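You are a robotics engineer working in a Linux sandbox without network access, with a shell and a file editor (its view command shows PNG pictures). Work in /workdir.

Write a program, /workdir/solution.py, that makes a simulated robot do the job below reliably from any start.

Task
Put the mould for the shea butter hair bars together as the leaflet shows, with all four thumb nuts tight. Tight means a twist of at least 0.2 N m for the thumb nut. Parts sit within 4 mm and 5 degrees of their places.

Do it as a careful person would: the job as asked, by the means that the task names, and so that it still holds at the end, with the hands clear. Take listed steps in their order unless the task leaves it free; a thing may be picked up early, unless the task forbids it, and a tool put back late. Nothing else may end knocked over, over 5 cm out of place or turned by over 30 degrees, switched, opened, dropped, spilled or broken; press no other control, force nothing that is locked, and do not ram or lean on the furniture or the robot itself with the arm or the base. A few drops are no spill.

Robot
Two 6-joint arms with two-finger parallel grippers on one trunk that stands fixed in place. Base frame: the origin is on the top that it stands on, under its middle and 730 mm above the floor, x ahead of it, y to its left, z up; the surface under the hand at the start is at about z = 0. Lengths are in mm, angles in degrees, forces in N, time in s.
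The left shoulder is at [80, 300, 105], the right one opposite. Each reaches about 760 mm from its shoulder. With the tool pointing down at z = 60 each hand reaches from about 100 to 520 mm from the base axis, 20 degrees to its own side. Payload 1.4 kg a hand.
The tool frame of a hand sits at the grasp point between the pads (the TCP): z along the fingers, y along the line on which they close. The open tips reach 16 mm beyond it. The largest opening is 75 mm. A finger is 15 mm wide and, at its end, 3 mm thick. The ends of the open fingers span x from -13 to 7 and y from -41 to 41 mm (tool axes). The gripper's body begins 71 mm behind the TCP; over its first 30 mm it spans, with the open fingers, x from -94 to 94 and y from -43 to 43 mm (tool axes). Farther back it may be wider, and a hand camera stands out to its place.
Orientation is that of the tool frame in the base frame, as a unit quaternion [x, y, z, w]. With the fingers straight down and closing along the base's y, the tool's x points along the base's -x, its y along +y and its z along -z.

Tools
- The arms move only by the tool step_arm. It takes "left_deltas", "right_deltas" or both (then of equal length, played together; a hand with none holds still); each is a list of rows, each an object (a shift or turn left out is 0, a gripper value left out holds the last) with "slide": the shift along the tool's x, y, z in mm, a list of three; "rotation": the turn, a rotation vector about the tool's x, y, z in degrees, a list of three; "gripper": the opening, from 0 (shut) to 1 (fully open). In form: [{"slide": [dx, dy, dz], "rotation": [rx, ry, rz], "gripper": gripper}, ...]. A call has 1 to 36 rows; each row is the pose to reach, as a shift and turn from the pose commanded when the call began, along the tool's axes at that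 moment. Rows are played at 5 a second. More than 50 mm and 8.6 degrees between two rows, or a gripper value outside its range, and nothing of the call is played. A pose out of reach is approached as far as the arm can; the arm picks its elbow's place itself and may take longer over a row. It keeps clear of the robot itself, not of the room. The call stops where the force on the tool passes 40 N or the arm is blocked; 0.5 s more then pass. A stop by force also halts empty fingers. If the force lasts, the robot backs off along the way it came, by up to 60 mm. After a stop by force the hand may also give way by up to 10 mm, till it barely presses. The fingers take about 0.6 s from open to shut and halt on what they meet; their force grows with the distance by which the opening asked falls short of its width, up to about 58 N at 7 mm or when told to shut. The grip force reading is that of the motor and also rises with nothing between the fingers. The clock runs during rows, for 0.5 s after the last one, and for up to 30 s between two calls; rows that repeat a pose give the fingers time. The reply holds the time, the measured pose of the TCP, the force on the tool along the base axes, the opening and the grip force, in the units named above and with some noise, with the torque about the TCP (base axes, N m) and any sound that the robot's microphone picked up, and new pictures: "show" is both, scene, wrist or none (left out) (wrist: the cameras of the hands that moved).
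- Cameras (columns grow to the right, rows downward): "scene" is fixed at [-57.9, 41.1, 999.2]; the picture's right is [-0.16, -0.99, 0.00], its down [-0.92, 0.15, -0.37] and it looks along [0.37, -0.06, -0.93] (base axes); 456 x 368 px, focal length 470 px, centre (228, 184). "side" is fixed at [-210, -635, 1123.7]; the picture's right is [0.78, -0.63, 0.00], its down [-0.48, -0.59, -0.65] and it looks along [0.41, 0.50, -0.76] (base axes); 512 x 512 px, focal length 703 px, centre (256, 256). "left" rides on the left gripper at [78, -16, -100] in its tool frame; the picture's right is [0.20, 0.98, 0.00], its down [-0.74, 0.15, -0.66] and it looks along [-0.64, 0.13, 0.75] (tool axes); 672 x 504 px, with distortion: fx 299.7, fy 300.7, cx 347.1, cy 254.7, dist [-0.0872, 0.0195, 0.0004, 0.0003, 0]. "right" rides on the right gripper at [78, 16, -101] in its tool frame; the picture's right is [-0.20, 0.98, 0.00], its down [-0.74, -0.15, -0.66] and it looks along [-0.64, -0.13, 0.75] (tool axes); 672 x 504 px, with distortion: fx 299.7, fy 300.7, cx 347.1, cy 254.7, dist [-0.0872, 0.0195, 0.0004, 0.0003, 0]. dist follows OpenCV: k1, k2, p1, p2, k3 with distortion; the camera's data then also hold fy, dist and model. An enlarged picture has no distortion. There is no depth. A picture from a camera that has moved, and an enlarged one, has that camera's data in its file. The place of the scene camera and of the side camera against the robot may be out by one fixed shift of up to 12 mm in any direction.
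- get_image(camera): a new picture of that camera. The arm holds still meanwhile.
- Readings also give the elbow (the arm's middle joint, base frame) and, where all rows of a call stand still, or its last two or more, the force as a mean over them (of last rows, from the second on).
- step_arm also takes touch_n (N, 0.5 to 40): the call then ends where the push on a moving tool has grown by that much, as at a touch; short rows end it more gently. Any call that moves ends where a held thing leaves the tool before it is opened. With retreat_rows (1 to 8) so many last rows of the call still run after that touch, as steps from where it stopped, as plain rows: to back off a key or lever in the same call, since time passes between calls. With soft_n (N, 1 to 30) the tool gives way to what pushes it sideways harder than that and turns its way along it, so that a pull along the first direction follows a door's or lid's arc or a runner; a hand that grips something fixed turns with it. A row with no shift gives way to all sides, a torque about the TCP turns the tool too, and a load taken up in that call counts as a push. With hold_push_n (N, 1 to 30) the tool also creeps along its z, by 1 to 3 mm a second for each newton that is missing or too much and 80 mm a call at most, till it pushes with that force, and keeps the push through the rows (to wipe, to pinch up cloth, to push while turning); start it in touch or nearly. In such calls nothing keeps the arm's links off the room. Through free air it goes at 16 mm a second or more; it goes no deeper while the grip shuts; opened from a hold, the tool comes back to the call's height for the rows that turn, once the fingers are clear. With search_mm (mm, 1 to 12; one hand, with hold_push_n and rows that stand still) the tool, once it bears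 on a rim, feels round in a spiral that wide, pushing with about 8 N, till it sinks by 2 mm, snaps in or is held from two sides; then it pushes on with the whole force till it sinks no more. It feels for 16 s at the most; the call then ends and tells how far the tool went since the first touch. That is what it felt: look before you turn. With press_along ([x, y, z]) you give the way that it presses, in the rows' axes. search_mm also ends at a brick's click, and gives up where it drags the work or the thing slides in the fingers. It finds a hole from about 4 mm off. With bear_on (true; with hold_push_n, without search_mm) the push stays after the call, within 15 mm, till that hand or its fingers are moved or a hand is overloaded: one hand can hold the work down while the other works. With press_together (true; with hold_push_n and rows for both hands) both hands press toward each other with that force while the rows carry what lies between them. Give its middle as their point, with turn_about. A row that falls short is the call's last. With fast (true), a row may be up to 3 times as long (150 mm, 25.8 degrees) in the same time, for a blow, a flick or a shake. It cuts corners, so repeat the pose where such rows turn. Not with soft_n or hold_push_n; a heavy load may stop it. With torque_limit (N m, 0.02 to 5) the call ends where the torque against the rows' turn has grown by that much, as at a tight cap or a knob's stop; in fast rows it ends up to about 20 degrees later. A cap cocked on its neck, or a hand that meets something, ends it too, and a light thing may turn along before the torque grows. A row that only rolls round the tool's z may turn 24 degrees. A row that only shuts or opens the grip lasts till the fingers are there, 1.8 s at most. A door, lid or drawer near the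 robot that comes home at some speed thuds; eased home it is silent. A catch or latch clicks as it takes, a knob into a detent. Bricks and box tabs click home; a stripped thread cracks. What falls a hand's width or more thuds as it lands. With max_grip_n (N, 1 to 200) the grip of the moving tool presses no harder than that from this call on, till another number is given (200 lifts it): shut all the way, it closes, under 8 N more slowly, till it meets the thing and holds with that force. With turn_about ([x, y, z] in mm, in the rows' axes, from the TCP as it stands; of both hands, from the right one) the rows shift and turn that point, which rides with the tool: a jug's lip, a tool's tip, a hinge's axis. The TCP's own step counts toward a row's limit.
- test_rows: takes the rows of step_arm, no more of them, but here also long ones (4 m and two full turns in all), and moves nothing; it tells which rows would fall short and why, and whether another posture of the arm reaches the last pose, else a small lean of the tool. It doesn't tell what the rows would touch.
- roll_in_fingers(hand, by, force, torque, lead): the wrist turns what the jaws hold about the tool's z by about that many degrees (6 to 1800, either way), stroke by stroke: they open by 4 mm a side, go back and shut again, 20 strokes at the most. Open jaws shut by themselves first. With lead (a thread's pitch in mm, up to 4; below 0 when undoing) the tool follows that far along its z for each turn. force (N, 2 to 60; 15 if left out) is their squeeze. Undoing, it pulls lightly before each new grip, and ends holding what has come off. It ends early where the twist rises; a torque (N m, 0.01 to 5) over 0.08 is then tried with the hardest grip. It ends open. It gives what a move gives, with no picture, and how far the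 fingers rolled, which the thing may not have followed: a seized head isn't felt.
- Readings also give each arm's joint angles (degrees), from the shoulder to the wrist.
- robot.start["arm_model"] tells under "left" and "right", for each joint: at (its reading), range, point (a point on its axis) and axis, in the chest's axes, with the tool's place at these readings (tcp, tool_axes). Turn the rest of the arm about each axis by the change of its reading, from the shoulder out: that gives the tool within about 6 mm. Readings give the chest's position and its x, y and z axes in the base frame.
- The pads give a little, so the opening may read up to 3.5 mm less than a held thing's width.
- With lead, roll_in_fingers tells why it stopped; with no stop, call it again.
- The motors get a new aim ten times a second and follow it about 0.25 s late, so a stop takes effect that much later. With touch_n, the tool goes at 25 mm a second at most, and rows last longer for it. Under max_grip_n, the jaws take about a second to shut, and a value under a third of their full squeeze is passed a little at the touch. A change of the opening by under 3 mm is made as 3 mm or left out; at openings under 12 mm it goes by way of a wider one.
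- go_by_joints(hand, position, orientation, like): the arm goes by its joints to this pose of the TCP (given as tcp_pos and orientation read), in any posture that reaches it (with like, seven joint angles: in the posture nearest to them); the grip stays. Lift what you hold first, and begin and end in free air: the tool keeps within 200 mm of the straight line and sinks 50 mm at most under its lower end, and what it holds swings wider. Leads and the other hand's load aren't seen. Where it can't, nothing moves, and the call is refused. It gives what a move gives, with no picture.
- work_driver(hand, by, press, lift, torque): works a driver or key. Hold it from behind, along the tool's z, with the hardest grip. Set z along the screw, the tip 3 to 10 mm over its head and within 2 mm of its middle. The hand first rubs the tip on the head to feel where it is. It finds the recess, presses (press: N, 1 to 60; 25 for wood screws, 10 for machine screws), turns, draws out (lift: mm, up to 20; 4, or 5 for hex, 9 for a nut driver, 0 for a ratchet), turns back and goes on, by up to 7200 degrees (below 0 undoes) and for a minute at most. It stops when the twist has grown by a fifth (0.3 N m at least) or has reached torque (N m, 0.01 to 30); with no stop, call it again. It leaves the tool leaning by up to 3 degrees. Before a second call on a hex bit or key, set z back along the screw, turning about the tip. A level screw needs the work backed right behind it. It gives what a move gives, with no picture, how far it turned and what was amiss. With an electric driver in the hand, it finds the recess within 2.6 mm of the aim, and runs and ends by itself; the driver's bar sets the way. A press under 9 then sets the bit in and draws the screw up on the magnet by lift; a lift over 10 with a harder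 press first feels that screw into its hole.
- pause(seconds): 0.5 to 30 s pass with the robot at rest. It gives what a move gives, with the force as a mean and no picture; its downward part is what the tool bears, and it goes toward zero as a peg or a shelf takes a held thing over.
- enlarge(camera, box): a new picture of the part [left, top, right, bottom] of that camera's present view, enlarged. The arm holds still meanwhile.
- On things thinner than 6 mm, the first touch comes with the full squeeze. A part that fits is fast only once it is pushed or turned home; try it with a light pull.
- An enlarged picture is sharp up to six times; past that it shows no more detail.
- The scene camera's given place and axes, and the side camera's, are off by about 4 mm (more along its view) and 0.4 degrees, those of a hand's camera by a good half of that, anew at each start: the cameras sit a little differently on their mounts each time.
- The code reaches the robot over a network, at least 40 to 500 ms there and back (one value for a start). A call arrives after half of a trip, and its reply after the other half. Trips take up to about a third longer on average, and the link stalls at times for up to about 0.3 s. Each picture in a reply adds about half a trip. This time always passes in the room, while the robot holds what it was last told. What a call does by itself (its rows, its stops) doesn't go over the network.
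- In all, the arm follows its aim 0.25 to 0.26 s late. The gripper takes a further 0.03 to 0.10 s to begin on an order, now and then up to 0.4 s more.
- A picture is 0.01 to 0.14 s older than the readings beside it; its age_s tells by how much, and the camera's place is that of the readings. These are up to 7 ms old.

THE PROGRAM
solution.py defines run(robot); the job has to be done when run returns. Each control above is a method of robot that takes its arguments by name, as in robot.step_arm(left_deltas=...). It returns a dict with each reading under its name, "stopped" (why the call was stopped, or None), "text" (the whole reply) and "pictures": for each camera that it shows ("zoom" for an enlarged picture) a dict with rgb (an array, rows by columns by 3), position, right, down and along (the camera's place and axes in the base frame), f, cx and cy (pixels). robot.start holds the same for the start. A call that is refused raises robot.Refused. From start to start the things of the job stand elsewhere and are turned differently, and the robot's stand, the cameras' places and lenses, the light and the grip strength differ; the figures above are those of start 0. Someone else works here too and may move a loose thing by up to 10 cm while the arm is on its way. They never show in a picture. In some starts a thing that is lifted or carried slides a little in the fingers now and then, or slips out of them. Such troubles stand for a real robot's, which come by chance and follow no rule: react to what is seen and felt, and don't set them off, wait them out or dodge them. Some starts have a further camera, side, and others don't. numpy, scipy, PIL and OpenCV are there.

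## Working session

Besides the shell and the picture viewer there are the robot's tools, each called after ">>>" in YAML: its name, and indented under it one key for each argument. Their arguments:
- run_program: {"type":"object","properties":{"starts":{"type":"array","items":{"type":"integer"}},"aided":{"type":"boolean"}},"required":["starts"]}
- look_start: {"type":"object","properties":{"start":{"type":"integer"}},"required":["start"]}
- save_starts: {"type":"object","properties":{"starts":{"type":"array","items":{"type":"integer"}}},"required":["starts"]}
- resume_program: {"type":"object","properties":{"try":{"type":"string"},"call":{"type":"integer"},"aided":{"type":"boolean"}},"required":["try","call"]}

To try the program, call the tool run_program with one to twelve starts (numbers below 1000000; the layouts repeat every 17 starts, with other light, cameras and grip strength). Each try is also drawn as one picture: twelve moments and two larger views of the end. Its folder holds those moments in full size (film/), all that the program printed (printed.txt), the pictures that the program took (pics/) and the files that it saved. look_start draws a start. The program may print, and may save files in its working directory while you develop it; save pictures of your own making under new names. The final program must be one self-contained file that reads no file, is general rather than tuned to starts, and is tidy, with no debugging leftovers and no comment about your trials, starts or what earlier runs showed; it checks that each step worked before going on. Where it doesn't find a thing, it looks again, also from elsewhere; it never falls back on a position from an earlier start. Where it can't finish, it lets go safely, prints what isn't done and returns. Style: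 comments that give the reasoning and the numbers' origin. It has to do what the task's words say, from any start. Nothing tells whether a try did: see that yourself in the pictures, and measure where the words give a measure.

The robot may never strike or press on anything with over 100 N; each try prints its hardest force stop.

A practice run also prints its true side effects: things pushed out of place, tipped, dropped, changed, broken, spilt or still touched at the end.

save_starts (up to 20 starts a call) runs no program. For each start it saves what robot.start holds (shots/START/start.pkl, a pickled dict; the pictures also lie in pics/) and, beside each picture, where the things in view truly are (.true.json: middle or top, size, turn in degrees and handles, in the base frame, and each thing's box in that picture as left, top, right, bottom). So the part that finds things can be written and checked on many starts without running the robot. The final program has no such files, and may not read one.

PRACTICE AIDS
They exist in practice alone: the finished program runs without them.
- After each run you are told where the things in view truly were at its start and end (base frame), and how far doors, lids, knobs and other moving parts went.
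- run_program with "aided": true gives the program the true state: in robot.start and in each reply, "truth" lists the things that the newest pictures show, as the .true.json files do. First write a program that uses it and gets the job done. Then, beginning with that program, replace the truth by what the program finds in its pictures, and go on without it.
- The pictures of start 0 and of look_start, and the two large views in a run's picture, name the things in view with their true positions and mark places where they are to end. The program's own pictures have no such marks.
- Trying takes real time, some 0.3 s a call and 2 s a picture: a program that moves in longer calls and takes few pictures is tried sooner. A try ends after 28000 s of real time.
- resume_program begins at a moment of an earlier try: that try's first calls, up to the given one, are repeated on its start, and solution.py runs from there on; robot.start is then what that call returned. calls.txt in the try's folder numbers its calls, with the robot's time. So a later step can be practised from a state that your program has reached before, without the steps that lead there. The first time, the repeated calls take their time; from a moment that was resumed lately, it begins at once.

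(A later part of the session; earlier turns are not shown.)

```bash
cd /workdir && cat src/i_job.py
```

```text
# ----------------------------------------------------------------------------------------------
# The job.
# ----------------------------------------------------------------------------------------------
FLOOR = PLATE[2]
RIM = FLOOR + WALL[2]
# The leaflet's steps with the places on the base. The walls' grooves (at their -y) face inward.
STEPS = {
    "wall": [flat_pose(0, side * STUD_Y, FLOOR, 90 - 90 * side) for side in (1, -1)],
    "end": [flat_pose(side * END_X, 0, FLOOR, -90 * side) for side in (1, -1)],
    "long": [flat_pose(0, 0, FLOOR, 0)],
    "cross": [flat_pose(x, 0, FLOOR, 90) for x in (0, -CELL, CELL)],
    "bar": [flat_pose(side * STUD_X, 0, RIM, 90) for side in (1, -1)],
    "nut": [flat_pose(x, y, RIM + BAR[2], 0) for x in (-STUD_X, STUD_X) for y in (-STUD_Y, STUD_Y)]}
# The height at which a part meets what guides it, and the turns that leave it the same.
ENTRY = {"wall": STUD_TOP, "end": RIM, "long": RIM, "cross": RIM, "bar": STUD_TOP, "nut": STUD_TOP}
GUIDES = {"end": "wall", "long": "end", "cross": "wall"}
TURNS = {"wall": [0], "end": [0], "long": [0, 180], "cross": [0, 180], "bar": [0, 180], "nut": range(0, 360, 20)}
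NUT_OPENING = NUT[0] + 18
HOVER = 7.0                # a move ends up to 3 mm low
# The cost of putting a part down and taking it again. An end wall only just stands by itself, a divider does not.
SECOND_GRASP = {"wall": 6, "end": 14, "long": np.inf, "cross": np.inf, "bar": 6, "nut": 6}
# The studs and grooves take a part that is up to 1.4 mm off. Where it does not go in, these aims are tried in turn.
AIMS = [(0, 0), (0, 0), (0, 1.2), (0, -1.2), (1.4, 0), (-1.4, 0)]


def turned(kind, place):
    """All poses of a part that fill this place."""
    return np.array([place @ flat_pose(0, 0, 0, yaw) for yaw in TURNS[kind]])


class Job(Bench):
    def free_places(self, kind):
        taken_places = [part.local[:2, 3] for part in self.riders(self.base) if part.kind == kind]
        return [P for P in STEPS[kind] if all(np.linalg.norm(P[:2, 3] - there) > 15 for there in taken_places)]

    def seat(self, kind, place):
        """Where a part ends. One that goes into grooves is lined up with them, as their walls have play."""
        guides = [part for part in self.riders(self.base) if part.kind == GUIDES.get(kind)]
        if guides:
            notches = np.vstack([apply(inverse(place) @ guide.local, guide.shape.notches) for guide in guides])
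            first, last = sorted(notches[np.abs(notches[:, 1]) < 10], key=lambda notch: notch[0])
            middle, way = (first + last) / 2, last - first
            place = place @ flat_pose(middle[0], middle[1], 0, math.degrees(math.atan2(way[1], way[0])))
        return self.base.pose() @ place

    def plan(self, kind):
        """The part to take next, the arm and grasp for it, and its place; or else a spot on the table from where
        it can be taken better. All parts of the kind are weighed together, so that the last one fits too."""
        parts = [part for part in self.parts if part.kind == kind and part.parent is not self.base]
        places, grasps = self.free_places(kind), GRASPS[kind]
        # Costs by part or place, by arm and by grasp.
        take = np.array([[Room(arm, [part], planning=True).costs(kind, part.pose() @ grasps.poses, grasps.rises) + grasps.costs
                          for arm in self.arms] for part in parts])
        put = np.full((len(places),) + take.shape[1:], np.inf)
        for (j, place), (a, arm) in itertools.product(enumerate(places), enumerate(self.arms)):
            seats = self.base.pose() @ turned(kind, place)
            tools = seats[:, None] @ grasps.poses[grasps.final]
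            put[j, a, grasps.final] = Room(arm, planning=True).costs(kind, tools, ENTRY[kind] + HOVER - place[2, 3]).min(0)
        direct = take[:, None] + put
        twice = take[:, None] + (put + grasps.costs).min((1, 2))[:, None, None] + SECOND_GRASP[kind]
        least = np.minimum(direct, twice).min((2, 3)).clip(0, 999)
        order = min(itertools.permutations(range(len(places))), key=lambda o: least[range(len(o)), o].sum())
        i, j = min(enumerate(order), key=lambda pair: least[pair])
        part, costs, spots = parts[i], np.array([direct[i, j], twice[i, j]]), None
        for margin in (6, 0):
            for way, a, g in np.transpose(np.unravel_index(np.argsort(costs, None), costs.shape))[:np.isfinite(costs).sum()][:60]:
                arm, spot = self.arms[a], None
                if not self.within_reach(arm, part, g, margin):
                    continue
                if way:
                    spots, onward = self.spots(part, put[j]) if spots is None else (spots, onward)
                    there = onward + Room(arm, [part], planning=True).costs(kind, spots @ grasps.poses[g], 20)
                    if not np.isfinite(there).any():
                        continue
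                    spot = spots[np.argmin(there)]
                TRACE("say", f"plan {kind} {arm.name} cost {costs[way, a, g]:.1f} spot {way} margin {margin} grasp {grasps.poses[g][:3, 3]} {grasps.poses[g][:3, 2]}")  # DBG
                return part, arm, g, places[j], spot
        raise Trouble(f"no hand can bring the {kind} to its place")

    def within_reach(self, arm, part, g, margin):
        """Near the arm's own foot, asks the robot whether it would go to this grasp and margin mm further in."""
        grasps, room = GRASPS[part.kind], Room(arm, [part], planning=True)
        T = part.pose() @ grasps.poses[g]
        inward = (*arm.kinematics.base, T[2, 3]) - T[:3, 3]
        if np.linalg.norm(inward) > 220:
            return True
        opening, near = room.opening_for(part.kind, T), shifted(T, grasps.rises[g] * UP)
        low = arm.posture(np.array([near, T, shifted(T, margin * unit(inward)), shifted(near, margin * unit(inward))]))
        return arm.allowed([*room.column(near, opening)[::-1], *low], opening)

    def spots(self, part, put):
        """Poses for a part on the table, 30 mm from all known things and where the first picture shows it bare,
        and the cost of going on from each, given that of placing it with each arm and grasp."""
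        grid = itertools.product(range(130, 460, 30), self.base.middle()[1] + np.arange(-420, 421, 30),
                                 [0] if part.kind == "nut" else range(0, 360, 20))
        poses = np.array([flat_pose(x, y, 0, yaw) for x, y, yaw in grid])
        poses = poses[self.world.random.permutation(len(poses))[:2000]]
        footprints = apply(poses, np.unique(hull_points(part.shape) * (1, 1, 0), axis=0))
        seen = apply(inverse(self.overview.camera.pose()), footprints)
        edges, shrink = self.overview.maps([], 8)
        busy = look_up((edges.max(0)[None], shrink), 0, self.overview.project(seen)).max(1)
        bare = self.overview.shows(seen, 10).all(1) & (busy < 0.15)
        poses = poses[bare & (Room(self.arms[0], [part], planning=True).distances(footprints).min(1) > 30)][:150]
        grasps, onward = GRASPS[part.kind], np.full(len(poses), np.inf)
        for arm, costs in zip(self.arms, put + grasps.costs):
            for g in np.argsort(costs)[:10]:
                take = Room(arm, [part], planning=True).costs(part.kind, poses @ grasps.poses[g], grasps.rises[g])
                onward = np.minimum(onward, take + costs[g])
        return poses, onward

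    def steer(self, arm, point, shift, yaw):
        """Shifts a point that rides with the hand a little, level, and turns it. The wrist's joints do it finest."""
        J = arm.kinematics.jacobian(arm.q, point)[[0, 1, 5], 3:] * np.c_[[1, 1, 2]]
        arm.nudge(np.r_[0, 0, 0, np.linalg.solve(J.T @ J + 0.02 * np.eye(3), J.T @ (*shift[:2], 2 * yaw))])

    def descend(self, arm, T, opening):
        """From the height for carrying straight down to a tool pose."""
        above = [q for q in Room(arm).column(T, opening) if arm.tool_at(q)[2, 3] < arm.tool.pose()[2, 3] - 10]
        goal = arm.posture(T)
        if arm.leeway(goal) < 0.5:
            raise Trouble(f"out of the {arm.name} arm's reach")
        arm.go([*above[::-1], goal], 20)

    def pick(self, arm, part, g):
        kind = part.kind
        grasp, rise = GRASPS[kind].poses[g], GRASPS[kind].rises[g] * UP
        opening = Room(arm, [part]).opening_for(kind, part.pose() @ grasp)
        slack = (opening - part.shape.size[1]) / 2
        self.travel(arm, Room(arm).column(shifted(part.pose() @ grasp, rise), opening)[-1], opening)
        self.sight(arm, part)
        for _ in range(4):
            self.descend(arm, shifted(part.pose() @ grasp, rise), opening)
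            self.sight(arm, part)
            miss = inverse(shifted(part.pose() @ grasp, rise)) @ arm.tool.pose()
            TRACE("say", f"near {miss[:3, 3]} {turn_of(miss)}")  # DBG
            if abs(miss[1, 3]) < max(slack - 1.5, 2) and np.linalg.norm(miss[:3, 3]) < 6:
                break
        arm.straight(part.pose() @ grasp, 8)
        for _ in range(3):
            self.sight(arm, part)
            goal, tool = part.pose() @ grasp, arm.tool.pose()
            miss, turn = goal[:3, 3] - tool[:3, 3], turn_of(goal @ inverse(tool))
            TRACE("say", f"at grasp {miss} {turn}")  # DBG
            if miss[2] < -5:
                raise Trouble(f"the fingers did not get down beside the {kind}")
            if abs(miss @ tool[:3, 1]) < 1.3 and np.linalg.norm(miss[:2]) < 2.5 and abs(turn[2]) < 1.5:
                break
            self.steer(arm, tool[:3, 3], miss, turn[2])
        local = inverse(arm.tool.pose()) @ part.pose()
        arm.grip(0)
        if not max(0.8, part.shape.size[1] - 4) < arm.opening < part.shape.size[1] + 2:    # the pads give by up to 3.5
            width = arm.opening
            arm.grip(opening)
            raise Trouble(f"the fingers shut to {width:.1f} mm on the {kind}")
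        # The jaws have squared the part and brought it to their middle.
        across = np.array([0, 1.0 if kind == "nut" else np.sign(local[1, 1]), 0])
        upward = unit(local[:3, 2] * (1, 0, 1))
        local[:3, :3], local[1, 3] = np.c_[cross(across, upward), across, upward], 0
        if part.parent:
            part.parent.shove(1, 0.5)
        part.put(arm.tool, local, [0.7, 0.25, 0.7, 0.25, 0.7, 0.25])
        arm.held = part
        arm.straight(shifted(arm.tool.pose(), 16 * UP), 6, free=False)

    def bring(self, arm, poses, rise):
        """Carries the held part to above the best of these poses, and returns that one's number."""
        self.rise(arm)
        tools = np.array(poses) @ inverse(arm.held.local)
        costs = Room(arm, loaded=False).costs(arm.held.kind, tools, rise).clip(0, 99) - arm.leeway(arm.posture(tools)) / 100
        best = int(np.argmin(costs))
        entry = shifted(poses[best], (rise - HOVER) * UP) @ inverse(arm.held.local)
        self.travel(arm, Room(arm).column(entry, arm.opening)[-1])
        return best

    def let_go(self, arm):
        """Opens the fingers and lifts them clear of the part."""
        part, arm.held = arm.held, None
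        arm.grip(Room(arm, [part]).opening_for(part.kind, arm.tool.pose()))
        arm.go(Room(arm).column(arm.tool.pose(), arm.opening)[:2], 10, free=False)

    def set_down(self, arm, spot):
        part = arm.held
        self.bring(arm, [spot], 20)
        self.look(arm)
        self.descend(arm, shifted(spot, 12 * UP) @ inverse(part.local), arm.opening)
        self.look(arm)
        arm.straight(shifted(spot, -1.5 * UP) @ inverse(part.local), 5, free=False)
        part.lie(flat_pose(*part.pose()[:2, 3], 0, yaw_of(part.pose())), 2, 2)
        self.let_go(arm)
        self.sight(arm, part)

    def check_held(self, arm):
        if arm.held not in self.check(arm):
            raise Trouble(f"the {arm.held.kind} does not show in the hand")

    def shoulder(self, arm, q, T):
        """The turn of the joints by which the shoulder alone lifts a part by 1 mm, and the shift that goes with it.
        With the other joints stuck in their friction, that is the straightest short move the arm can make."""
        shift = arm.kinematics.jacobian(q, T[:3, 3])[:3, 1]
        return np.eye(6)[1] / shift[2], shift / shift[2]

    def line_up(self, arm, place, aim):
        """Brings the held part to where the shoulder alone will lower it into its guides."""
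        part, half = arm.held, arm.held.shape.size[0] / 2
        for _ in range(7):
            goal = shifted(self.seat(part.kind, place), (ENTRY[part.kind] - place[2, 3]) * UP) @ pose((*aim, 0))
            T, q = part.pose(), arm.posture(goal @ inverse(part.local))
            height = T[2, 3] - goal[2, 3]
            lift, shift = self.shoulder(arm, arm.q, T)
            landing = arm.tool_at(arm.q - height * lift) @ part.local
            miss, turn = goal[:3, 3] - landing[:3, 3], turn_of(goal @ inverse(landing))
            yaw = 0 if part.kind == "nut" else turn[2]
            worst = np.linalg.norm(miss[:2]) + half * abs(math.radians(yaw))
            TRACE("say", f"line up {miss} {turn} height {height:.1f} worst {worst:.2f} leeway {arm.leeway(q):.1f}")  # DBG
            if worst > 5 or not 2.5 < height < 12 or np.linalg.norm(turn[:2]) > 2:
                if arm.leeway(q) < -1:
                    raise Trouble(f"the {part.kind} cannot be held straight over its place")
                arm.go([q + HOVER * self.shoulder(arm, q, goal)[0]], 12)
            elif worst > 0.9:
                self.steer(arm, T[:3, 3], miss, yaw)
            else:
                return
            self.check_held(arm)

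    def height_of(self, part):
        """Of the highest point of a part's underside over the base."""
        T = inverse(self.base.pose()) @ part.pose()
        return T[2, 3] + abs(T[2, 0]) * part.shape.size[0] / 2

    def insert(self, arm, place):
        part, kind = arm.held, arm.held.kind
        options = turned(kind, place)
        if kind == "nut":
            options = self.arc(arm, part, shifted(place, (STUD_TOP - place[2, 3]) * UP), inverse(part.local))[0][:1]
            options[:, 2, 3] = place[2, 3]
        place = options[self.bring(arm, self.base.pose() @ options, ENTRY[kind] - place[2, 3] + HOVER)]
        self.check_held(arm)
        for aim in AIMS:
            self.line_up(arm, place, aim)
            lift = self.shoulder(arm, arm.q, part.pose())[0]
            arm.go([arm.q - (self.height_of(part) - ENTRY[kind] + 8) * lift], 4, free=False)
            self.base.shove(0.3, 0.15)
            self.check_held(arm)
            TRACE("say", f"dipped {self.height_of(part) - ENTRY[kind]:.1f} {(inverse(self.seat(kind, place)) @ part.pose())[:3, 3]}")  # DBG
            if kind == "nut":
                if self.catch_thread(arm, place):
                    return self.screw(arm, place)
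                continue
            if self.height_of(part) < ENTRY[kind] - 4:
                break
            arm.go([arm.q + HOVER * lift], 5, free=False)
            self.check_held(arm)
        else:
            raise Trouble(f"the {kind} does not go in")
        for press in (1, 3, 6):
            arm.straight(shifted(self.seat(kind, place), -press * UP) @ inverse(part.local), 7, free=False)
            self.base.shove(1, 0.5)
            self.check_held(arm)
            TRACE("say", f"lowered {(inverse(self.seat(kind, place)) @ part.pose())[:3, 3]} {self.height_of(part) - place[2, 3]:.1f}")  # DBG
            if self.height_of(part) < place[2, 3] + 2.5:
                break
        part.put(self.base, inverse(self.base.pose()) @ self.seat(kind, place), [0.7, 0.6, 2, 0.7, 1, 0.4])
        self.let_go(arm)
        self.base.shove(1, 0.5)
        seen = self.check(arm)
        miss = inverse(place) @ part.local
        TRACE("say", f"placed {miss[:3, 3]} {turn_of(miss)} match {part.match:.2f}")  # DBG
        if part not in seen or gap(place, part.local)[0] > 3:
            raise Trouble(f"the {kind} does not sit in its place")
        part.put(self.base, place @ flat_pose(*miss[:2, 3], 0, yaw_of(miss)), [0.4, 0.3, 0.1, 0.3, 0.05, 0.2])

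    def arc(self, arm, nut, at, grasp):
        """The longest clockwise turn that a hand with this grasp can give a nut at this pose on the base:
        the nut's poses, 2 degrees apart, and the arm's postures."""
        poses = np.array([at @ flat_pose(0, 0, 0, -yaw) for yaw in range(0, 720, 2)])
        q = arm.posture(self.base.pose() @ poses @ grasp)
        fit = arm.leeway(q) > 4
        fit[fit] = Room(arm, [nut, *self.base.family()]).strain(q[fit], NUT_OPENING) < 12
        runs = np.split(np.arange(len(fit)), np.flatnonzero(~fit))
        run = max(runs, key=len)[1:]
        if len(run) < 15:
            raise Trouble(f"the {arm.name} hand has no room to turn the nut")
        return poses[run], q[run]

    def catch_thread(self, arm, place):
        """Turns the held nut while pressing it on the stud, then pulls at it lightly. Returns whether it stays."""
        nut = arm.held
        q = self.arc(arm, nut, shifted(place, (STUD_TOP - 7 - place[2, 3]) * UP), inverse(nut.local))[1]
        q = q[q[:, 5] < arm.q[5] - 2]
        arm.follow([*q[::3], q[-1]], free=False)
        self.base.shove(1, 0.5)
        self.check_held(arm)
        TRACE("say", f"turned {(inverse(self.base.pose() @ place) @ nut.pose())[:3, 3]} lag {q[-1] - arm.q}")  # DBG
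        arm.go([arm.q + HOVER * self.shoulder(arm, arm.q, nut.pose())[0]], 5, free=False)
        self.check_held(arm)
        TRACE("say", f"pulled {(inverse(self.base.pose() @ place) @ nut.pose())[:3, 3]}")  # DBG
        if self.height_of(nut) < STUD_TOP + 0.5:
            return True
        raise SystemExit

    def screw(self, arm, place):
        nut, arm.held = arm.held, None
        nut.put(self.base, shifted(place, (self.height_of(nut) - place[2, 3]) * UP), [0.2, 0.2, 1, 0.3, 0.3, 0])
        grasp = shifted(GRASPS["nut"].poses[GRASPS["nut"].final][0], 1.5 * UP)
        for stroke in range(16):
            arm.grip(NUT_OPENING)
            q = self.arc(arm, nut, nut.local, grasp)[1]
            back = q[q[:, 5] > arm.q[5] + 2][::-1]
            arm.follow([*back[:3:2], *back[6:-6:6], *back[-5::2], q[0]], fast=True)
            self.base.shove(1, 0.5)
            nut.loosen([0, 0, 0.5, 0, 0, 0])
            self.check(arm)
            TRACE("say", f"stroke {stroke} arc {2 * len(q)} nut {nut.local[:3, 3] - place[:3, 3]} hand {(inverse(nut.pose()) @ arm.tool.pose())[:3, 3]} base {self.base.middle()} {yaw_of(self.base.pose()):.1f}")  # DBG
            arm.grip(0, 10)
            TRACE("say", f"width {arm.opening} force {arm.reply[arm.name + '_finger_force']}")  # DBG
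            q = self.arc(arm, nut, shifted(nut.local, -0.5 * UP), grasp)[1]
            q = q[q[:, 5] < arm.q[5] - 1]
            arm.follow([*q[:3:2], *q[6:-10:6], *q[-9:-4:2]], free=False, fast=True)
            TRACE("say", f"lag {q[-5] - arm.q} F {arm.reply[arm.name + '_contact_force']} M {arm.reply[arm.name + '_moment']} width {arm.opening}")  # DBG
            if nut.local[2, 3] > place[2, 3] + 2:
                continue
            arm.grip(0)
            for _ in range(12):
                before, senses = arm.q, np.sign(q[-1] - q[-3])
                goal = arm.q + 1.5 * (q[-1] - q[-2])
                arm.play([arm.aims_for(goal, senses)] * 4)
                TRACE("say", f"twist {arm.q - before} F {arm.reply[arm.name + '_contact_force']} M {arm.reply[arm.name + '_moment']} width {arm.opening}")  # DBG
                if abs(arm.q - before)[5] < 0.5 or arm.leeway(arm.q) < 5:
                    break
            if abs(arm.q - before)[5] < 0.5:
                break
        arm.play([arm.aims_for(arm.q, np.zeros(6))] * 2)
        arm.grip(NUT_OPENING)
        arm.go(Room(arm).column(arm.tool.pose(), arm.opening)[:2], 10, free=False)
        self.check(arm)
        TRACE("say", f"nut done {nut.local[:3, 3] - place[:3, 3]}")  # DBG

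    def step(self, kind):
        if self.missing():
            self.survey()
        self.choose_posts()
        part, arm, grasp, place, spot = self.plan(kind)
        watcher = self.other(arm)
        if self.withdraw(watcher, watcher.post):
            self.sight(watcher, self.base)
        self.pick(arm, part, grasp)
        if spot is None:
            self.insert(arm, place)
        else:
            self.set_down(arm, spot)

    def assemble(self):
        for kind in STEPS:
            troubles = 0
            while self.free_places(kind):
                TRACE("checkpoint", self, kind)  # DBG
                try:
                    self.step(kind)
                except Trouble as trouble:
                    print(trouble)
                    TRACE("say", f"TROUBLE {trouble}")  # DBG
                    troubles += 1
                    if troubles > 3 or any(arm.held for arm in self.arms):
                        raise
```

```bash
cd /workdir && cat src/c_sight.py src/d_world.py
```

```text
# ----------------------------------------------------------------------------------------------
# Seeing: the shapes' edges are laid over a picture and pulled onto the edges found there.
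# ----------------------------------------------------------------------------------------------
def blocked(eye, points, solids):
    """Which points lie behind one of these convex solids, as seen from eye (all in one frame)."""
    normals, offsets = solids[..., :3].reshape(-1, 3), solids[..., 3].ravel()
    room = (offsets - normals @ eye).astype(np.float32)
    rate = ((points - eye) @ normals.T).astype(np.float32)
    rate[np.abs(rate) < 1e-6] = 1e-6
    at = room / rate
    dims = (len(points),) + solids.shape[:2]
    enter = np.where(rate < 0, at, 0).reshape(dims).max(2)
    leave = np.where(rate > 0, at, 1).reshape(dims).min(2)
    return (enter < np.minimum(leave, 1)).any(1)


# Brightness, red against green and yellow against blue: some edges show in the hue alone.
OPPONENT = np.array([[0.33, 0.34, 0.33], [0.9, -0.9, 0.0], [0.35, 0.35, -0.7]], np.float32).T
DIRECTIONS = 8
CONTRAST = 0.028    # an edge counts half where the picture changes by this share of its brightness per pixel


def direction_bin(across):
    return np.round(np.arctan2(across[..., 1], across[..., 0]) * DIRECTIONS / math.pi).astype(int) % DIRECTIONS


class View:
    """One picture with its lens. camera is the frame that it was taken from."""

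    def __init__(self, picture, camera):
        self.camera = camera
        self.rgb = picture["rgb"]
        self.height, self.width = self.rgb.shape[:2]
        self.focal = np.array([picture["f"], picture.get("fy", picture["f"])])
        self.centre = np.array([picture["cx"], picture["cy"]]) - 0.5    # the first pixel's middle is at 0.5
        self.dist = np.array(picture.get("dist", np.zeros(5)), float)
        self.smooth = cv2.GaussianBlur(self.rgb.astype(np.float32), (0, 0), 0.7)
        self.kept = {}
        self.ordinal = picture.get("ordinal")  # DBG

    def project(self, points):
        """Pixels of points given in the camera's frame."""
        xy = points[..., :2] / np.maximum(points[..., 2:], 1.0)
        if self.dist.any():
            k1, k2, p1, p2, k3 = self.dist
            x, y = xy[..., 0], xy[..., 1]
            r2 = x * x + y * y
            scale = 1 + r2 * (k1 + r2 * (k2 + r2 * k3))
            xy = np.stack([x * scale + 2 * p1 * x * y + p2 * (r2 + 2 * x * x),
                           y * scale + p1 * (r2 + 2 * y * y) + 2 * p2 * x * y], -1)
        return xy * self.focal + self.centre

    def lens(self, points):
        """How the pixel (2) moves with each point (3) of the camera's frame."""
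        at = self.project(points)
        return np.stack([(self.project(points + 0.01 * e) - at) / 0.01 for e in np.eye(3)], -1)

    def shows(self, points, margin=4):
        u = self.project(points)
        inside = (u > margin).all(-1) & (u < [self.width - 1 - margin, self.height - 1 - margin]).all(-1)
        return inside & (points[..., 2] > 20)

    @staticmethod
    def read(image, pixels):
        """The image at these pixels (rows x columns x 2)."""
        return cv2.remap(image, pixels.astype(np.float32), None, cv2.INTER_LINEAR, borderMode=cv2.BORDER_REPLICATE)

    def likeness(self, colour):
        """How well each pixel has this colour, from 0 to 1. The limits lie midway between the colours that
        the parts and the table have in these cameras; ratios to green change little with the light."""
        if "hue" not in self.kept:
            logs = np.log(self.smooth + 4)
            self.kept["hue"] = logs[..., 0] - logs[..., 1], logs[..., 2] - logs[..., 1], logs[..., 1].copy()
        if colour not in self.kept:
            red, blue, light = self.kept["hue"]
            orange = red + 0.35 * blue    # 0 for yellow, brass and the table, 0.16 for wood, 0.27 for the end walls
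            self.kept[colour] = {
                "teal": lambda: ramp(red, -0.03, -0.2) * ramp(blue, 0.3, 0.15),
                "wood": lambda: ramp(red, 0.15, 0.24) * ramp(orange, 0.05, 0.11) * ramp(blue, -0.05, -0.15),
                "brown": lambda: ramp(red, 0.18, 0.28) * ramp(orange, 0.13, 0.2) * ramp(light, 4.8, 4.4),
                "gold": lambda: ramp(blue, -0.36, -0.55) * ramp(orange, 0.16, 0.08),
                "warm": lambda: ramp(red, 0.15, 0.24) * ramp(blue, -0.05, -0.15),
                "grey": lambda: ramp(red, -0.2, -0.08) * ramp(red, 0.3, 0.2) * ramp(blue, -0.55, -0.38),
                "bright": lambda: self.likeness("grey") * ramp(light - np.median(light), 0.1, 0.3),
            }[colour]().astype(np.float32)
        return self.kept[colour]

    def maps(self, colours, reach):
        """Shrunken maps that answer to an edge of each direction within reach pixels, and then one for each
        colour, with the factor that they are shrunk by."""
        if "edges" not in self.kept:
            image = self.smooth @ OPPONENT
            gx, gy = cv2.Sobel(image, -1, 1, 0, scale=1 / 8), cv2.Sobel(image, -1, 0, 1, scale=1 / 8)
            xx, xy, yy = [cv2.transform(a, np.ones((1, 3))) for a in (gx * gx, gx * gy, gy * gy)]
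            square = (xx + yy) / (image[..., 0] + 40) ** 2
            strength = (255 * square / (square + CONTRAST ** 2)).astype(np.uint8)
            below = (np.arctan2(2 * xy, xx - yy) * (DIRECTIONS / math.tau) + DIRECTIONS).astype(np.uint8) % DIRECTIONS
            self.kept["edges"] = [strength * ((below == b) | (below == (b - 1) % DIRECTIONS)) for b in range(DIRECTIONS)]
        shrink = max(1, int(reach / 1.5))
        window = np.ones((2 * int(0.7 * reach) + 1,) * 2, np.uint8)
        layers = [cv2.dilate(edges, window)[::shrink, ::shrink] / np.float32(255) for edges in self.kept["edges"]]
        layers += [self.likeness(colour)[::shrink, ::shrink] for colour in colours]
        layers = np.array([cv2.GaussianBlur(layer, (0, 0), 0.6 * reach / shrink) for layer in layers])
        layers[:DIRECTIONS] -= 0.7 * layers[:DIRECTIONS].mean(0)    # print and clutter have edges of all directions
        layers[:, [0, -1], :] = layers[:, :, [0, -1]] = 0
        return layers, shrink


def look_up(maps, layer, pixels):
    layers, shrink = maps
    at = np.clip(pixels / shrink + 0.5, 0, np.float32(layers.shape[:0:-1]) - 1).astype(np.int32)
    return layers[layer, at[..., 1], at[..., 0]]


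def outline_points(shape, eye, focal):
    """Points, some 6 px apart, on those edges of a shape that face the eye (in the shape's frame): place,
    way, outward normal, whether the edge is part of the outline, and a number for each edge."""
    out = []
    if len(shape.edges):
        a, b, n1, n2 = shape.edges.transpose(1, 0, 2)
        sight = eye - (a + b) / 2
        far = np.linalg.norm(sight, axis=1)
        facing = np.c_[(sight * n1).sum(1), (sight * n2).sum(1)] / far[:, None]
        pixels = focal * np.linalg.norm(cross(b - a, sight), axis=1) / far ** 2
        # A face seen almost edge-on has its two edges too close together to tell apart.
        keep = (facing.max(1) > 0.07) & ((facing.min(1) > 0.07) | (facing.min(1) < 0)) & (pixels > 4)
        counts = np.where(keep, np.clip(pixels / 6, 1, 60), 0).astype(int)
        which = np.repeat(np.arange(len(a)), counts)
        share = (np.arange(len(which)) - np.repeat(np.cumsum(counts) - counts, counts) + 0.5) / counts[which]
        way = (b - a)[which]
        out.append((a[which] + share[:, None] * way, way / np.linalg.norm(way, axis=1)[:, None],
                    (n1 + n2)[which], facing.min(1)[which] < 0, which))
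    number = len(shape.edges)
    for x, y, z, radius, kind in shape.rims:
        sight = eye - (x, y, z)
        around = 2 * math.pi * radius * focal / np.linalg.norm(sight)
        a = np.linspace(0, 2 * math.pi, int(np.clip(around / 3.5, 8, 48)), endpoint=False)
        outward = np.c_[np.cos(a), np.sin(a), 0 * a]
        side_seen, foot = outward @ sight > radius, kind == 0
        keep = side_seen if foot else np.full(len(a), sight[2] > 0)
        keep = keep & (around > 12)
        out.append((((x, y, z) + radius * outward)[keep], np.c_[-np.sin(a), np.cos(a), 0 * a][keep],
                    (outward if foot else kind * outward + UP)[keep], ((kind < 0) | foot | ~side_seen)[keep],
                    (number + np.arange(len(a)) * 4 // len(a))[keep]))
        number += 4
    for x, y, radius, foot, top in shape.posts:
        sight = eye - (x, y, (foot + top) / 2)
        level = max(np.linalg.norm(sight[:2]), 1e-6)
        count = int(min(40, focal * (top - foot) * level / (sight @ sight) / 6))
        for side in (-1, 1):
            if count and level > 2 * radius:
                a = math.atan2(sight[1], sight[0]) + side * math.acos(radius / level)
                outward = np.array([math.cos(a), math.sin(a), 0])
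                heights = foot + (top - foot) * (np.arange(count) + 0.5) / count
                out.append(((x, y, 0) + radius * outward + heights[:, None] * UP, np.tile(UP, (count, 1)),
                            np.tile(outward, (count, 1)), np.ones(count, bool), np.full(count, number)))
            number += 1
    return [np.concatenate(part) for part in zip(*out)]


# ----------------------------------------------------------------------------------------------
# What is known: every pose with its uncertainty, in one Kalman filter that each picture improves.
# A spread is the standard deviation along and about a frame's own x, y and z.
# ----------------------------------------------------------------------------------------------
class Frame:
    """A pose relative to a parent frame (None: the base frame), with six slots in the filter."""

    def __init__(self, world, parent, local, spread):
        self.world, self.parent, self.local = world, parent, local
        self.slots = world.enrol(self, spread)

    def pose(self):
        return self.local if self.parent is None else self.parent.pose() @ self.local

    def motion(self):
        """How the frame moves per unit of each slot: shift at the base's origin (3) and turn in radians (3)."""
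        G = np.zeros((6, len(self.world.doubt))) if self.parent is None else self.parent.motion()
        T = self.pose()
        turn = math.radians(1) * T[:3, :3]
        G[:, self.slots] += np.block([[T[:3, :3], skew(T[:3, 3]) @ turn], [np.zeros((3, 3)), turn]])
        return G

    def state(self):
        return self.parent, self.local

    def correct(self, state, by):
        self.parent, self.local = state[0], state[1] @ pose(by[:3], by[3:]) if by.any() else state[1]

    def put(self, parent, local, spread):
        """Starts afresh from this pose."""
        self.parent, self.local = parent, local
        self.world.doubt[self.slots, :] = self.world.doubt[:, self.slots] = 0
        self.loosen(spread)

    def loosen(self, spread):
        self.world.doubt[self.slots, self.slots] += np.diag(np.square(spread))


class Thing(Frame):
    def __init__(self, world, kind):
        super().__init__(world, None, np.eye(4), np.zeros(6))
        self.kind, self.shape = kind, SHAPES[kind]
        self.known = False
        self.count, self.match, self.fill = 0, 0.0, 0.0    # in the last picture: edge points, edges and colour found
        world.things.append(self)

    def middle(self):
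        return apply(self.pose(), self.shape.middle)

    def family(self):
        """The thing and all that rides on it."""
        return [self] + [t for t in self.world.present() if t.parent is self]

    def lie(self, T, spread, spread_yaw):
        """Starts afresh at rest on the table, where it can only shift and turn in the table's plane."""
        self.put(None, T, np.zeros(6))
        self.shove(spread, spread_yaw)
        self.loosen([0.1, 0.1, 0.1, 0.03, 0.03, 0.03])
        self.known = True

    def shove(self, spread, spread_yaw):
        """Allows for its having been pushed about on the table."""
        R = self.pose()[:3, :3]
        self.world.doubt[self.slots, self.slots] += block_diag(spread ** 2 * R[:2].T @ R[:2],
                                                               spread_yaw ** 2 * np.outer(R[2], R[2]))

    def turn_round(self):
        """Takes the thing to be turned by half a turn about its own z."""
        signs = np.array([-1, -1, 1, -1, -1, 1])
        self.local = self.local @ flat_pose(0, 0, 0, 180)
        self.world.doubt[self.slots, :] *= signs[:, None]
        self.world.doubt[:, self.slots] *= signs

    def in_view(self):
        return self.count >= 12

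    def agrees(self):
        """Where a thing truly is, most of its edges and its colour show; beside it, few do."""
        return self.in_view() and self.match > 0.42 and self.fill > 0.45

    def family_agrees(self):
        """What rides on a thing may hide most of it, so the greater part of all their edges decides."""
        seen = [t for t in self.family() if t.in_view()]
        return 2 * sum(t.count for t in seen if t.agrees()) > sum(t.count for t in seen)


class World:
    def __init__(self):
        self.doubt = np.zeros((0, 0))    # the covariance of all slots
        self.members, self.things, self.arms = [], [], []
        self.random = np.random.default_rng(0)

    def enrol(self, member, spread):
        first = len(self.doubt)
        self.doubt = block_diag(self.doubt, np.diag(np.square(spread)))
        self.members.append(member)
        return slice(first, len(self.doubt))

    def present(self):
        return [t for t in self.things if t.known]

    def save(self):
        return [m.state() for m in self.members], self.doubt.copy()

    def restore(self, saved, by=None):
        """Goes back to a saved state, corrected by so much in each slot."""
        self.doubt = saved[1].copy()
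        by = np.zeros(len(self.doubt)) if by is None else by
        for member, state in zip(self.members, saved[0]):
            member.correct(state, by[member.slots])

    def hidden(self, view, points):
        """Which points (base frame) some thing or arm hides from this view."""
        eye = view.camera.pose()[:3, 3]
        out = np.zeros(len(points), bool)
        for thing in self.present():
            back = inverse(thing.pose())
            near, there = apply(back, eye), apply(back, points)
            maybe = np.flatnonzero(~out & blocked(near, there, thing.shape.bounds[None]))
            if len(maybe):
                out[maybe] = blocked(near, there[maybe], thing.shape.solids)
        for arm in self.arms:
            out[~out] = arm.hides(view.camera, points[~out])
        return out


class Marks:
    """The edge points and the coloured spots of some things that a view should show. Spots have edge -1."""

    def __init__(self, world, view, things):
        self.view, self.things = view, things
        camera, rows = view.camera.pose(), []
        for i, thing in enumerate(things):
            T = thing.pose()
            eye = apply(inverse(T), camera[:3, 3])
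            place, way, normal, outline, edge = outline_points(thing.shape, eye, view.focal[0])
            spots, faces = thing.shape.spots.transpose(1, 0, 2)
            facing = np.flatnonzero(((eye - spots) * faces).sum(1) > 0.2 * np.linalg.norm(eye - spots, axis=1))
            facing = facing[::len(facing) // 70 + 1]
            place, normal = np.vstack([place, spots[facing]]), np.vstack([normal, faces[facing]])
            way, outline = np.vstack([way, faces[facing]]), np.r_[outline, np.zeros(len(facing), bool)]
            keep = view.shows(apply(inverse(camera) @ T, place))
            parts = (np.full(len(place), i), place, way @ T[:3, :3].T, outline,
                     np.r_[edge + 1000 * i, np.full(len(facing), -1)], apply(T, place + 0.25 * normal))
            rows.append([part[keep] for part in parts])
        *parts, lifted = [np.concatenate(part) for part in zip(*rows)]
        keep = ~world.hidden(view, lifted)
        self.owner, self.place, way, self.outline, self.edge = [part[keep] for part in parts]
        self.on_edge = self.edge >= 0
        self.update()
        self.lens = view.lens(self.seen) @ camera[:3, :3].T
        along = np.einsum("nij,nj->ni", self.lens, way)
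        self.across = np.c_[-along[:, 1], along[:, 0]] / np.maximum(np.linalg.norm(along, axis=1), 1e-9)[:, None]
        _, group, sizes = np.unique(self.edge, return_inverse=True, return_counts=True)
        self.fellows = sizes[group]    # how many points share each point's edge

    def update(self):
        poses = np.array([t.pose() for t in self.things])[self.owner]
        self.where = np.einsum("nij,nj->ni", poses[:, :3, :3], self.place) + poses[:, :3, 3]
        self.seen = apply(inverse(self.view.camera.pose()), self.where)
        self.pixels = self.view.project(self.seen)

    def slopes(self):
        """How each point moves in the picture (2) per unit of each slot."""
        rows = np.concatenate([self.lens, cross(self.where[:, None], self.lens)], 2)
        own = self.view.camera.motion()
        out = np.zeros(rows.shape[:2] + own.shape[1:])
        for i in np.unique(self.owner):
            out[self.owner == i] = rows[self.owner == i] @ (self.things[i].motion() - own)
        return out

    def worth(self):
        """An edge point's say in a score. Long edges still match when a thing is off along them, so count less."""
        return self.on_edge * np.where(self.outline, 1, 0.5) / np.sqrt(np.maximum(self.fellows / 3, 1))

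    def find_edges(self, reach):
        """Across each point, the three strongest edges within reach pixels: offsets and strengths (0 to 1)."""
        view, step = self.view, 0.5
        t = np.arange(-reach - 1.5, reach + 1.6, step)
        line = self.pixels[:, None] + t[:, None] * self.across[:, None]
        side = np.c_[-self.across[:, 1], self.across[:, 0]][:, None]
        profile = sum(view.read(view.smooth, line + s * side) for s in (-1.3, 0, 1.3)) @ OPPONENT / 3
        slope = np.linalg.norm(profile[:, 2:] - profile[:, :-2], axis=2) / (2 * step)
        a, b, c = slope[:, :-2], slope[:, 1:-1], slope[:, 2:]
        offset = t[2:-2] + step * np.clip((c - a) / np.maximum(2 * (2 * b - a - c), 1e-6), -0.5, 0.5)
        contrast = b / (profile[:, 2:-2, 0] + 40)
        strength = ((b > a) & (b >= c) & self.on_edge[:, None]) * contrast ** 2 / (contrast ** 2 + CONTRAST ** 2)
        best = np.argsort(-strength * contrast, axis=1)[:, :3]
        return np.take_along_axis(offset, best, 1), np.take_along_axis(strength, best, 1)


def search(world, view, things):
    """Tries thousands of the errors that the filter still allows, from coarse to fine, and returns the one
    that lays the things' edges and colours best on the picture."""
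    marks = Marks(world, view, things)
    if marks.on_edge.sum() < 8:
        return np.zeros(len(world.doubt))
    colours = sorted({t.shape.colour for t in things})
    worth = marks.worth() / marks.worth().sum() + 0.3 * ~marks.on_edge / max(1, (~marks.on_edge).sum())
    some = np.flatnonzero(world.random.random(len(worth)) < 300 * worth)
    worth = np.maximum(worth[some], 1 / 300).astype(np.float32)
    layer = np.where(marks.on_edge, direction_bin(marks.across),
                     DIRECTIONS + np.array([colours.index(t.shape.colour) for t in things])[marks.owner])[some]
    slopes = marks.slopes()[some].reshape(2 * len(some), -1)
    # The few combinations of errors that move the points most, each scaled to one standard deviation.
    used = np.flatnonzero(np.abs(slopes).max(0) > 1e-9)
    sizes, ways = np.linalg.eigh(world.doubt[np.ix_(used, used)])
    sizes, ways = sizes[sizes > 1e-9], ways[:, sizes > 1e-9]
    root = world.doubt[:, used] @ ways / np.sqrt(sizes)
    _, moves, modes = np.linalg.svd(slopes @ root / math.sqrt(len(some)), full_matrices=False)
    moves = moves[:max(1, min(9, (moves > 0.6).sum()))]
    basis = root @ modes[:len(moves)].T
    shifts, origin = (slopes @ basis).T.astype(np.float32), marks.pixels[some].astype(np.float32)
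    tries, reach = 1.2 * world.random.normal(size=(2000 if moves[0] > 4 else 700, len(moves))), max(1.5, moves[0] / 4)
    while True:
        maps = view.maps(colours, reach)
        for _ in range(2):
            pixels = origin + (tries.astype(np.float32) @ shifts).reshape(len(tries), -1, 2)
            best = tries[np.argsort(0.002 * (tries ** 2).sum(1) - look_up(maps, layer, pixels) @ worth)[:50]]
            jitter = world.random.normal(size=(600, len(moves))) * np.minimum(0.6, 0.6 * reach / moves)
            tries = np.vstack([best, np.repeat(best, 12, 0) + jitter])
        if reach <= 1.5:
            return basis @ best[0]
        reach = max(1.5, reach / 1.8)


def fit(world, view, things, by):
    """From the correction by on, pulls the things' edges onto the picture's and updates the filter."""
    saved = world.save()
    doubt = saved[1]
    world.restore(saved, by)
    for reach in (5.0, 3.0, 2.0):
        marks = Marks(world, view, things)
        if marks.on_edge.sum() < 8:
            world.restore(saved)
            return
        offsets, strengths = marks.find_edges(reach)
        origin = marks.pixels
        # The points of one edge share its faults (0.2 px, 0.1 mm), so a long edge counts as no more than two.
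        shared = 0.2 ** 2 + (0.1 * view.focal[0] / marks.seen[:, 2]) ** 2
        variance = (0.4 ** 2 + marks.fellows / 2 * shared) * np.where(marks.outline, 1, 2)
        J = np.einsum("ni,nij->nj", marks.across, marks.slopes())
        used = np.flatnonzero(np.abs(J).max(0) > 1e-9)
        J, block = J[:, used], doubt[np.ix_(used, used)]
        for width in reach * np.array([0.5, 0.35, 0.25]):
            misses = offsets - ((marks.pixels - origin) * marks.across).sum(1)[:, None]
            shares = strengths * np.exp(-0.5 * (misses / width) ** 2)
            shares /= shares.sum(1)[:, None] + 0.15    # the rest goes to "no edge here"
            weight = shares.sum(1) / (variance + 0.3 * width ** 2)
            miss = (shares * misses).sum(1) / np.maximum(shares.sum(1), 1e-9)
            H = J.T @ (weight[:, None] * J)
            gain = np.linalg.solve(np.eye(len(used)) + block @ H, doubt[used]).T
            by = gain @ (J.T @ (weight * miss) + H @ by[used])
            world.restore(saved, by)
            marks.update()
    after = doubt - gain @ H @ doubt[used]
    world.doubt = (after + after.T) / 2


def judge(world, view, things):
    """Notes for each thing how much of it is in view, and how much of its edges and colour the picture has."""
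    marks = Marks(world, view, things)
    found, worth = np.zeros(len(marks.owner)), marks.worth()
    if len(found):
        offsets, strengths = marks.find_edges(2.0)
        slack = 1.0 + 0.3 * view.focal[0] / marks.seen[:, 2:]    # 1 px and 0.3 mm
        found = (ramp(strengths, 0.15, 0.5) * (np.abs(offsets) < slack)).max(1)
    for i, thing in enumerate(things):
        edges, spots = (marks.owner == i) & marks.on_edge, (marks.owner == i) & ~marks.on_edge
        thing.count = int(edges.sum())
        thing.match = found[edges] @ worth[edges] / max(worth[edges].sum(), 1e-9)
        thing.fill = 1.0
        if spots.sum() > 3:
            thing.fill = float(view.read(view.likeness(thing.shape.colour), marks.pixels[None, spots]).mean())
    marks.found = found  # DBG
    view.marks = marks  # DBG


def measure(world, view, things):
    """Improves the filter with those of the things that the picture shows where they are thought to be."""
    judge(world, view, things)
    view.all = things  # DBG
    things = [t for t in things if t.count]
    saved = world.save()
    for _ in range(3):
        if not things:
            return
        fit(world, view, things, search(world, view, things))
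        judge(world, view, things)
        good = [t for t in things if t.agrees()]
        if len(good) == sum(t.in_view() for t in things) and good:
            return
        world.restore(saved)
        things = good
    for thing in things:
        thing.count = 0
```

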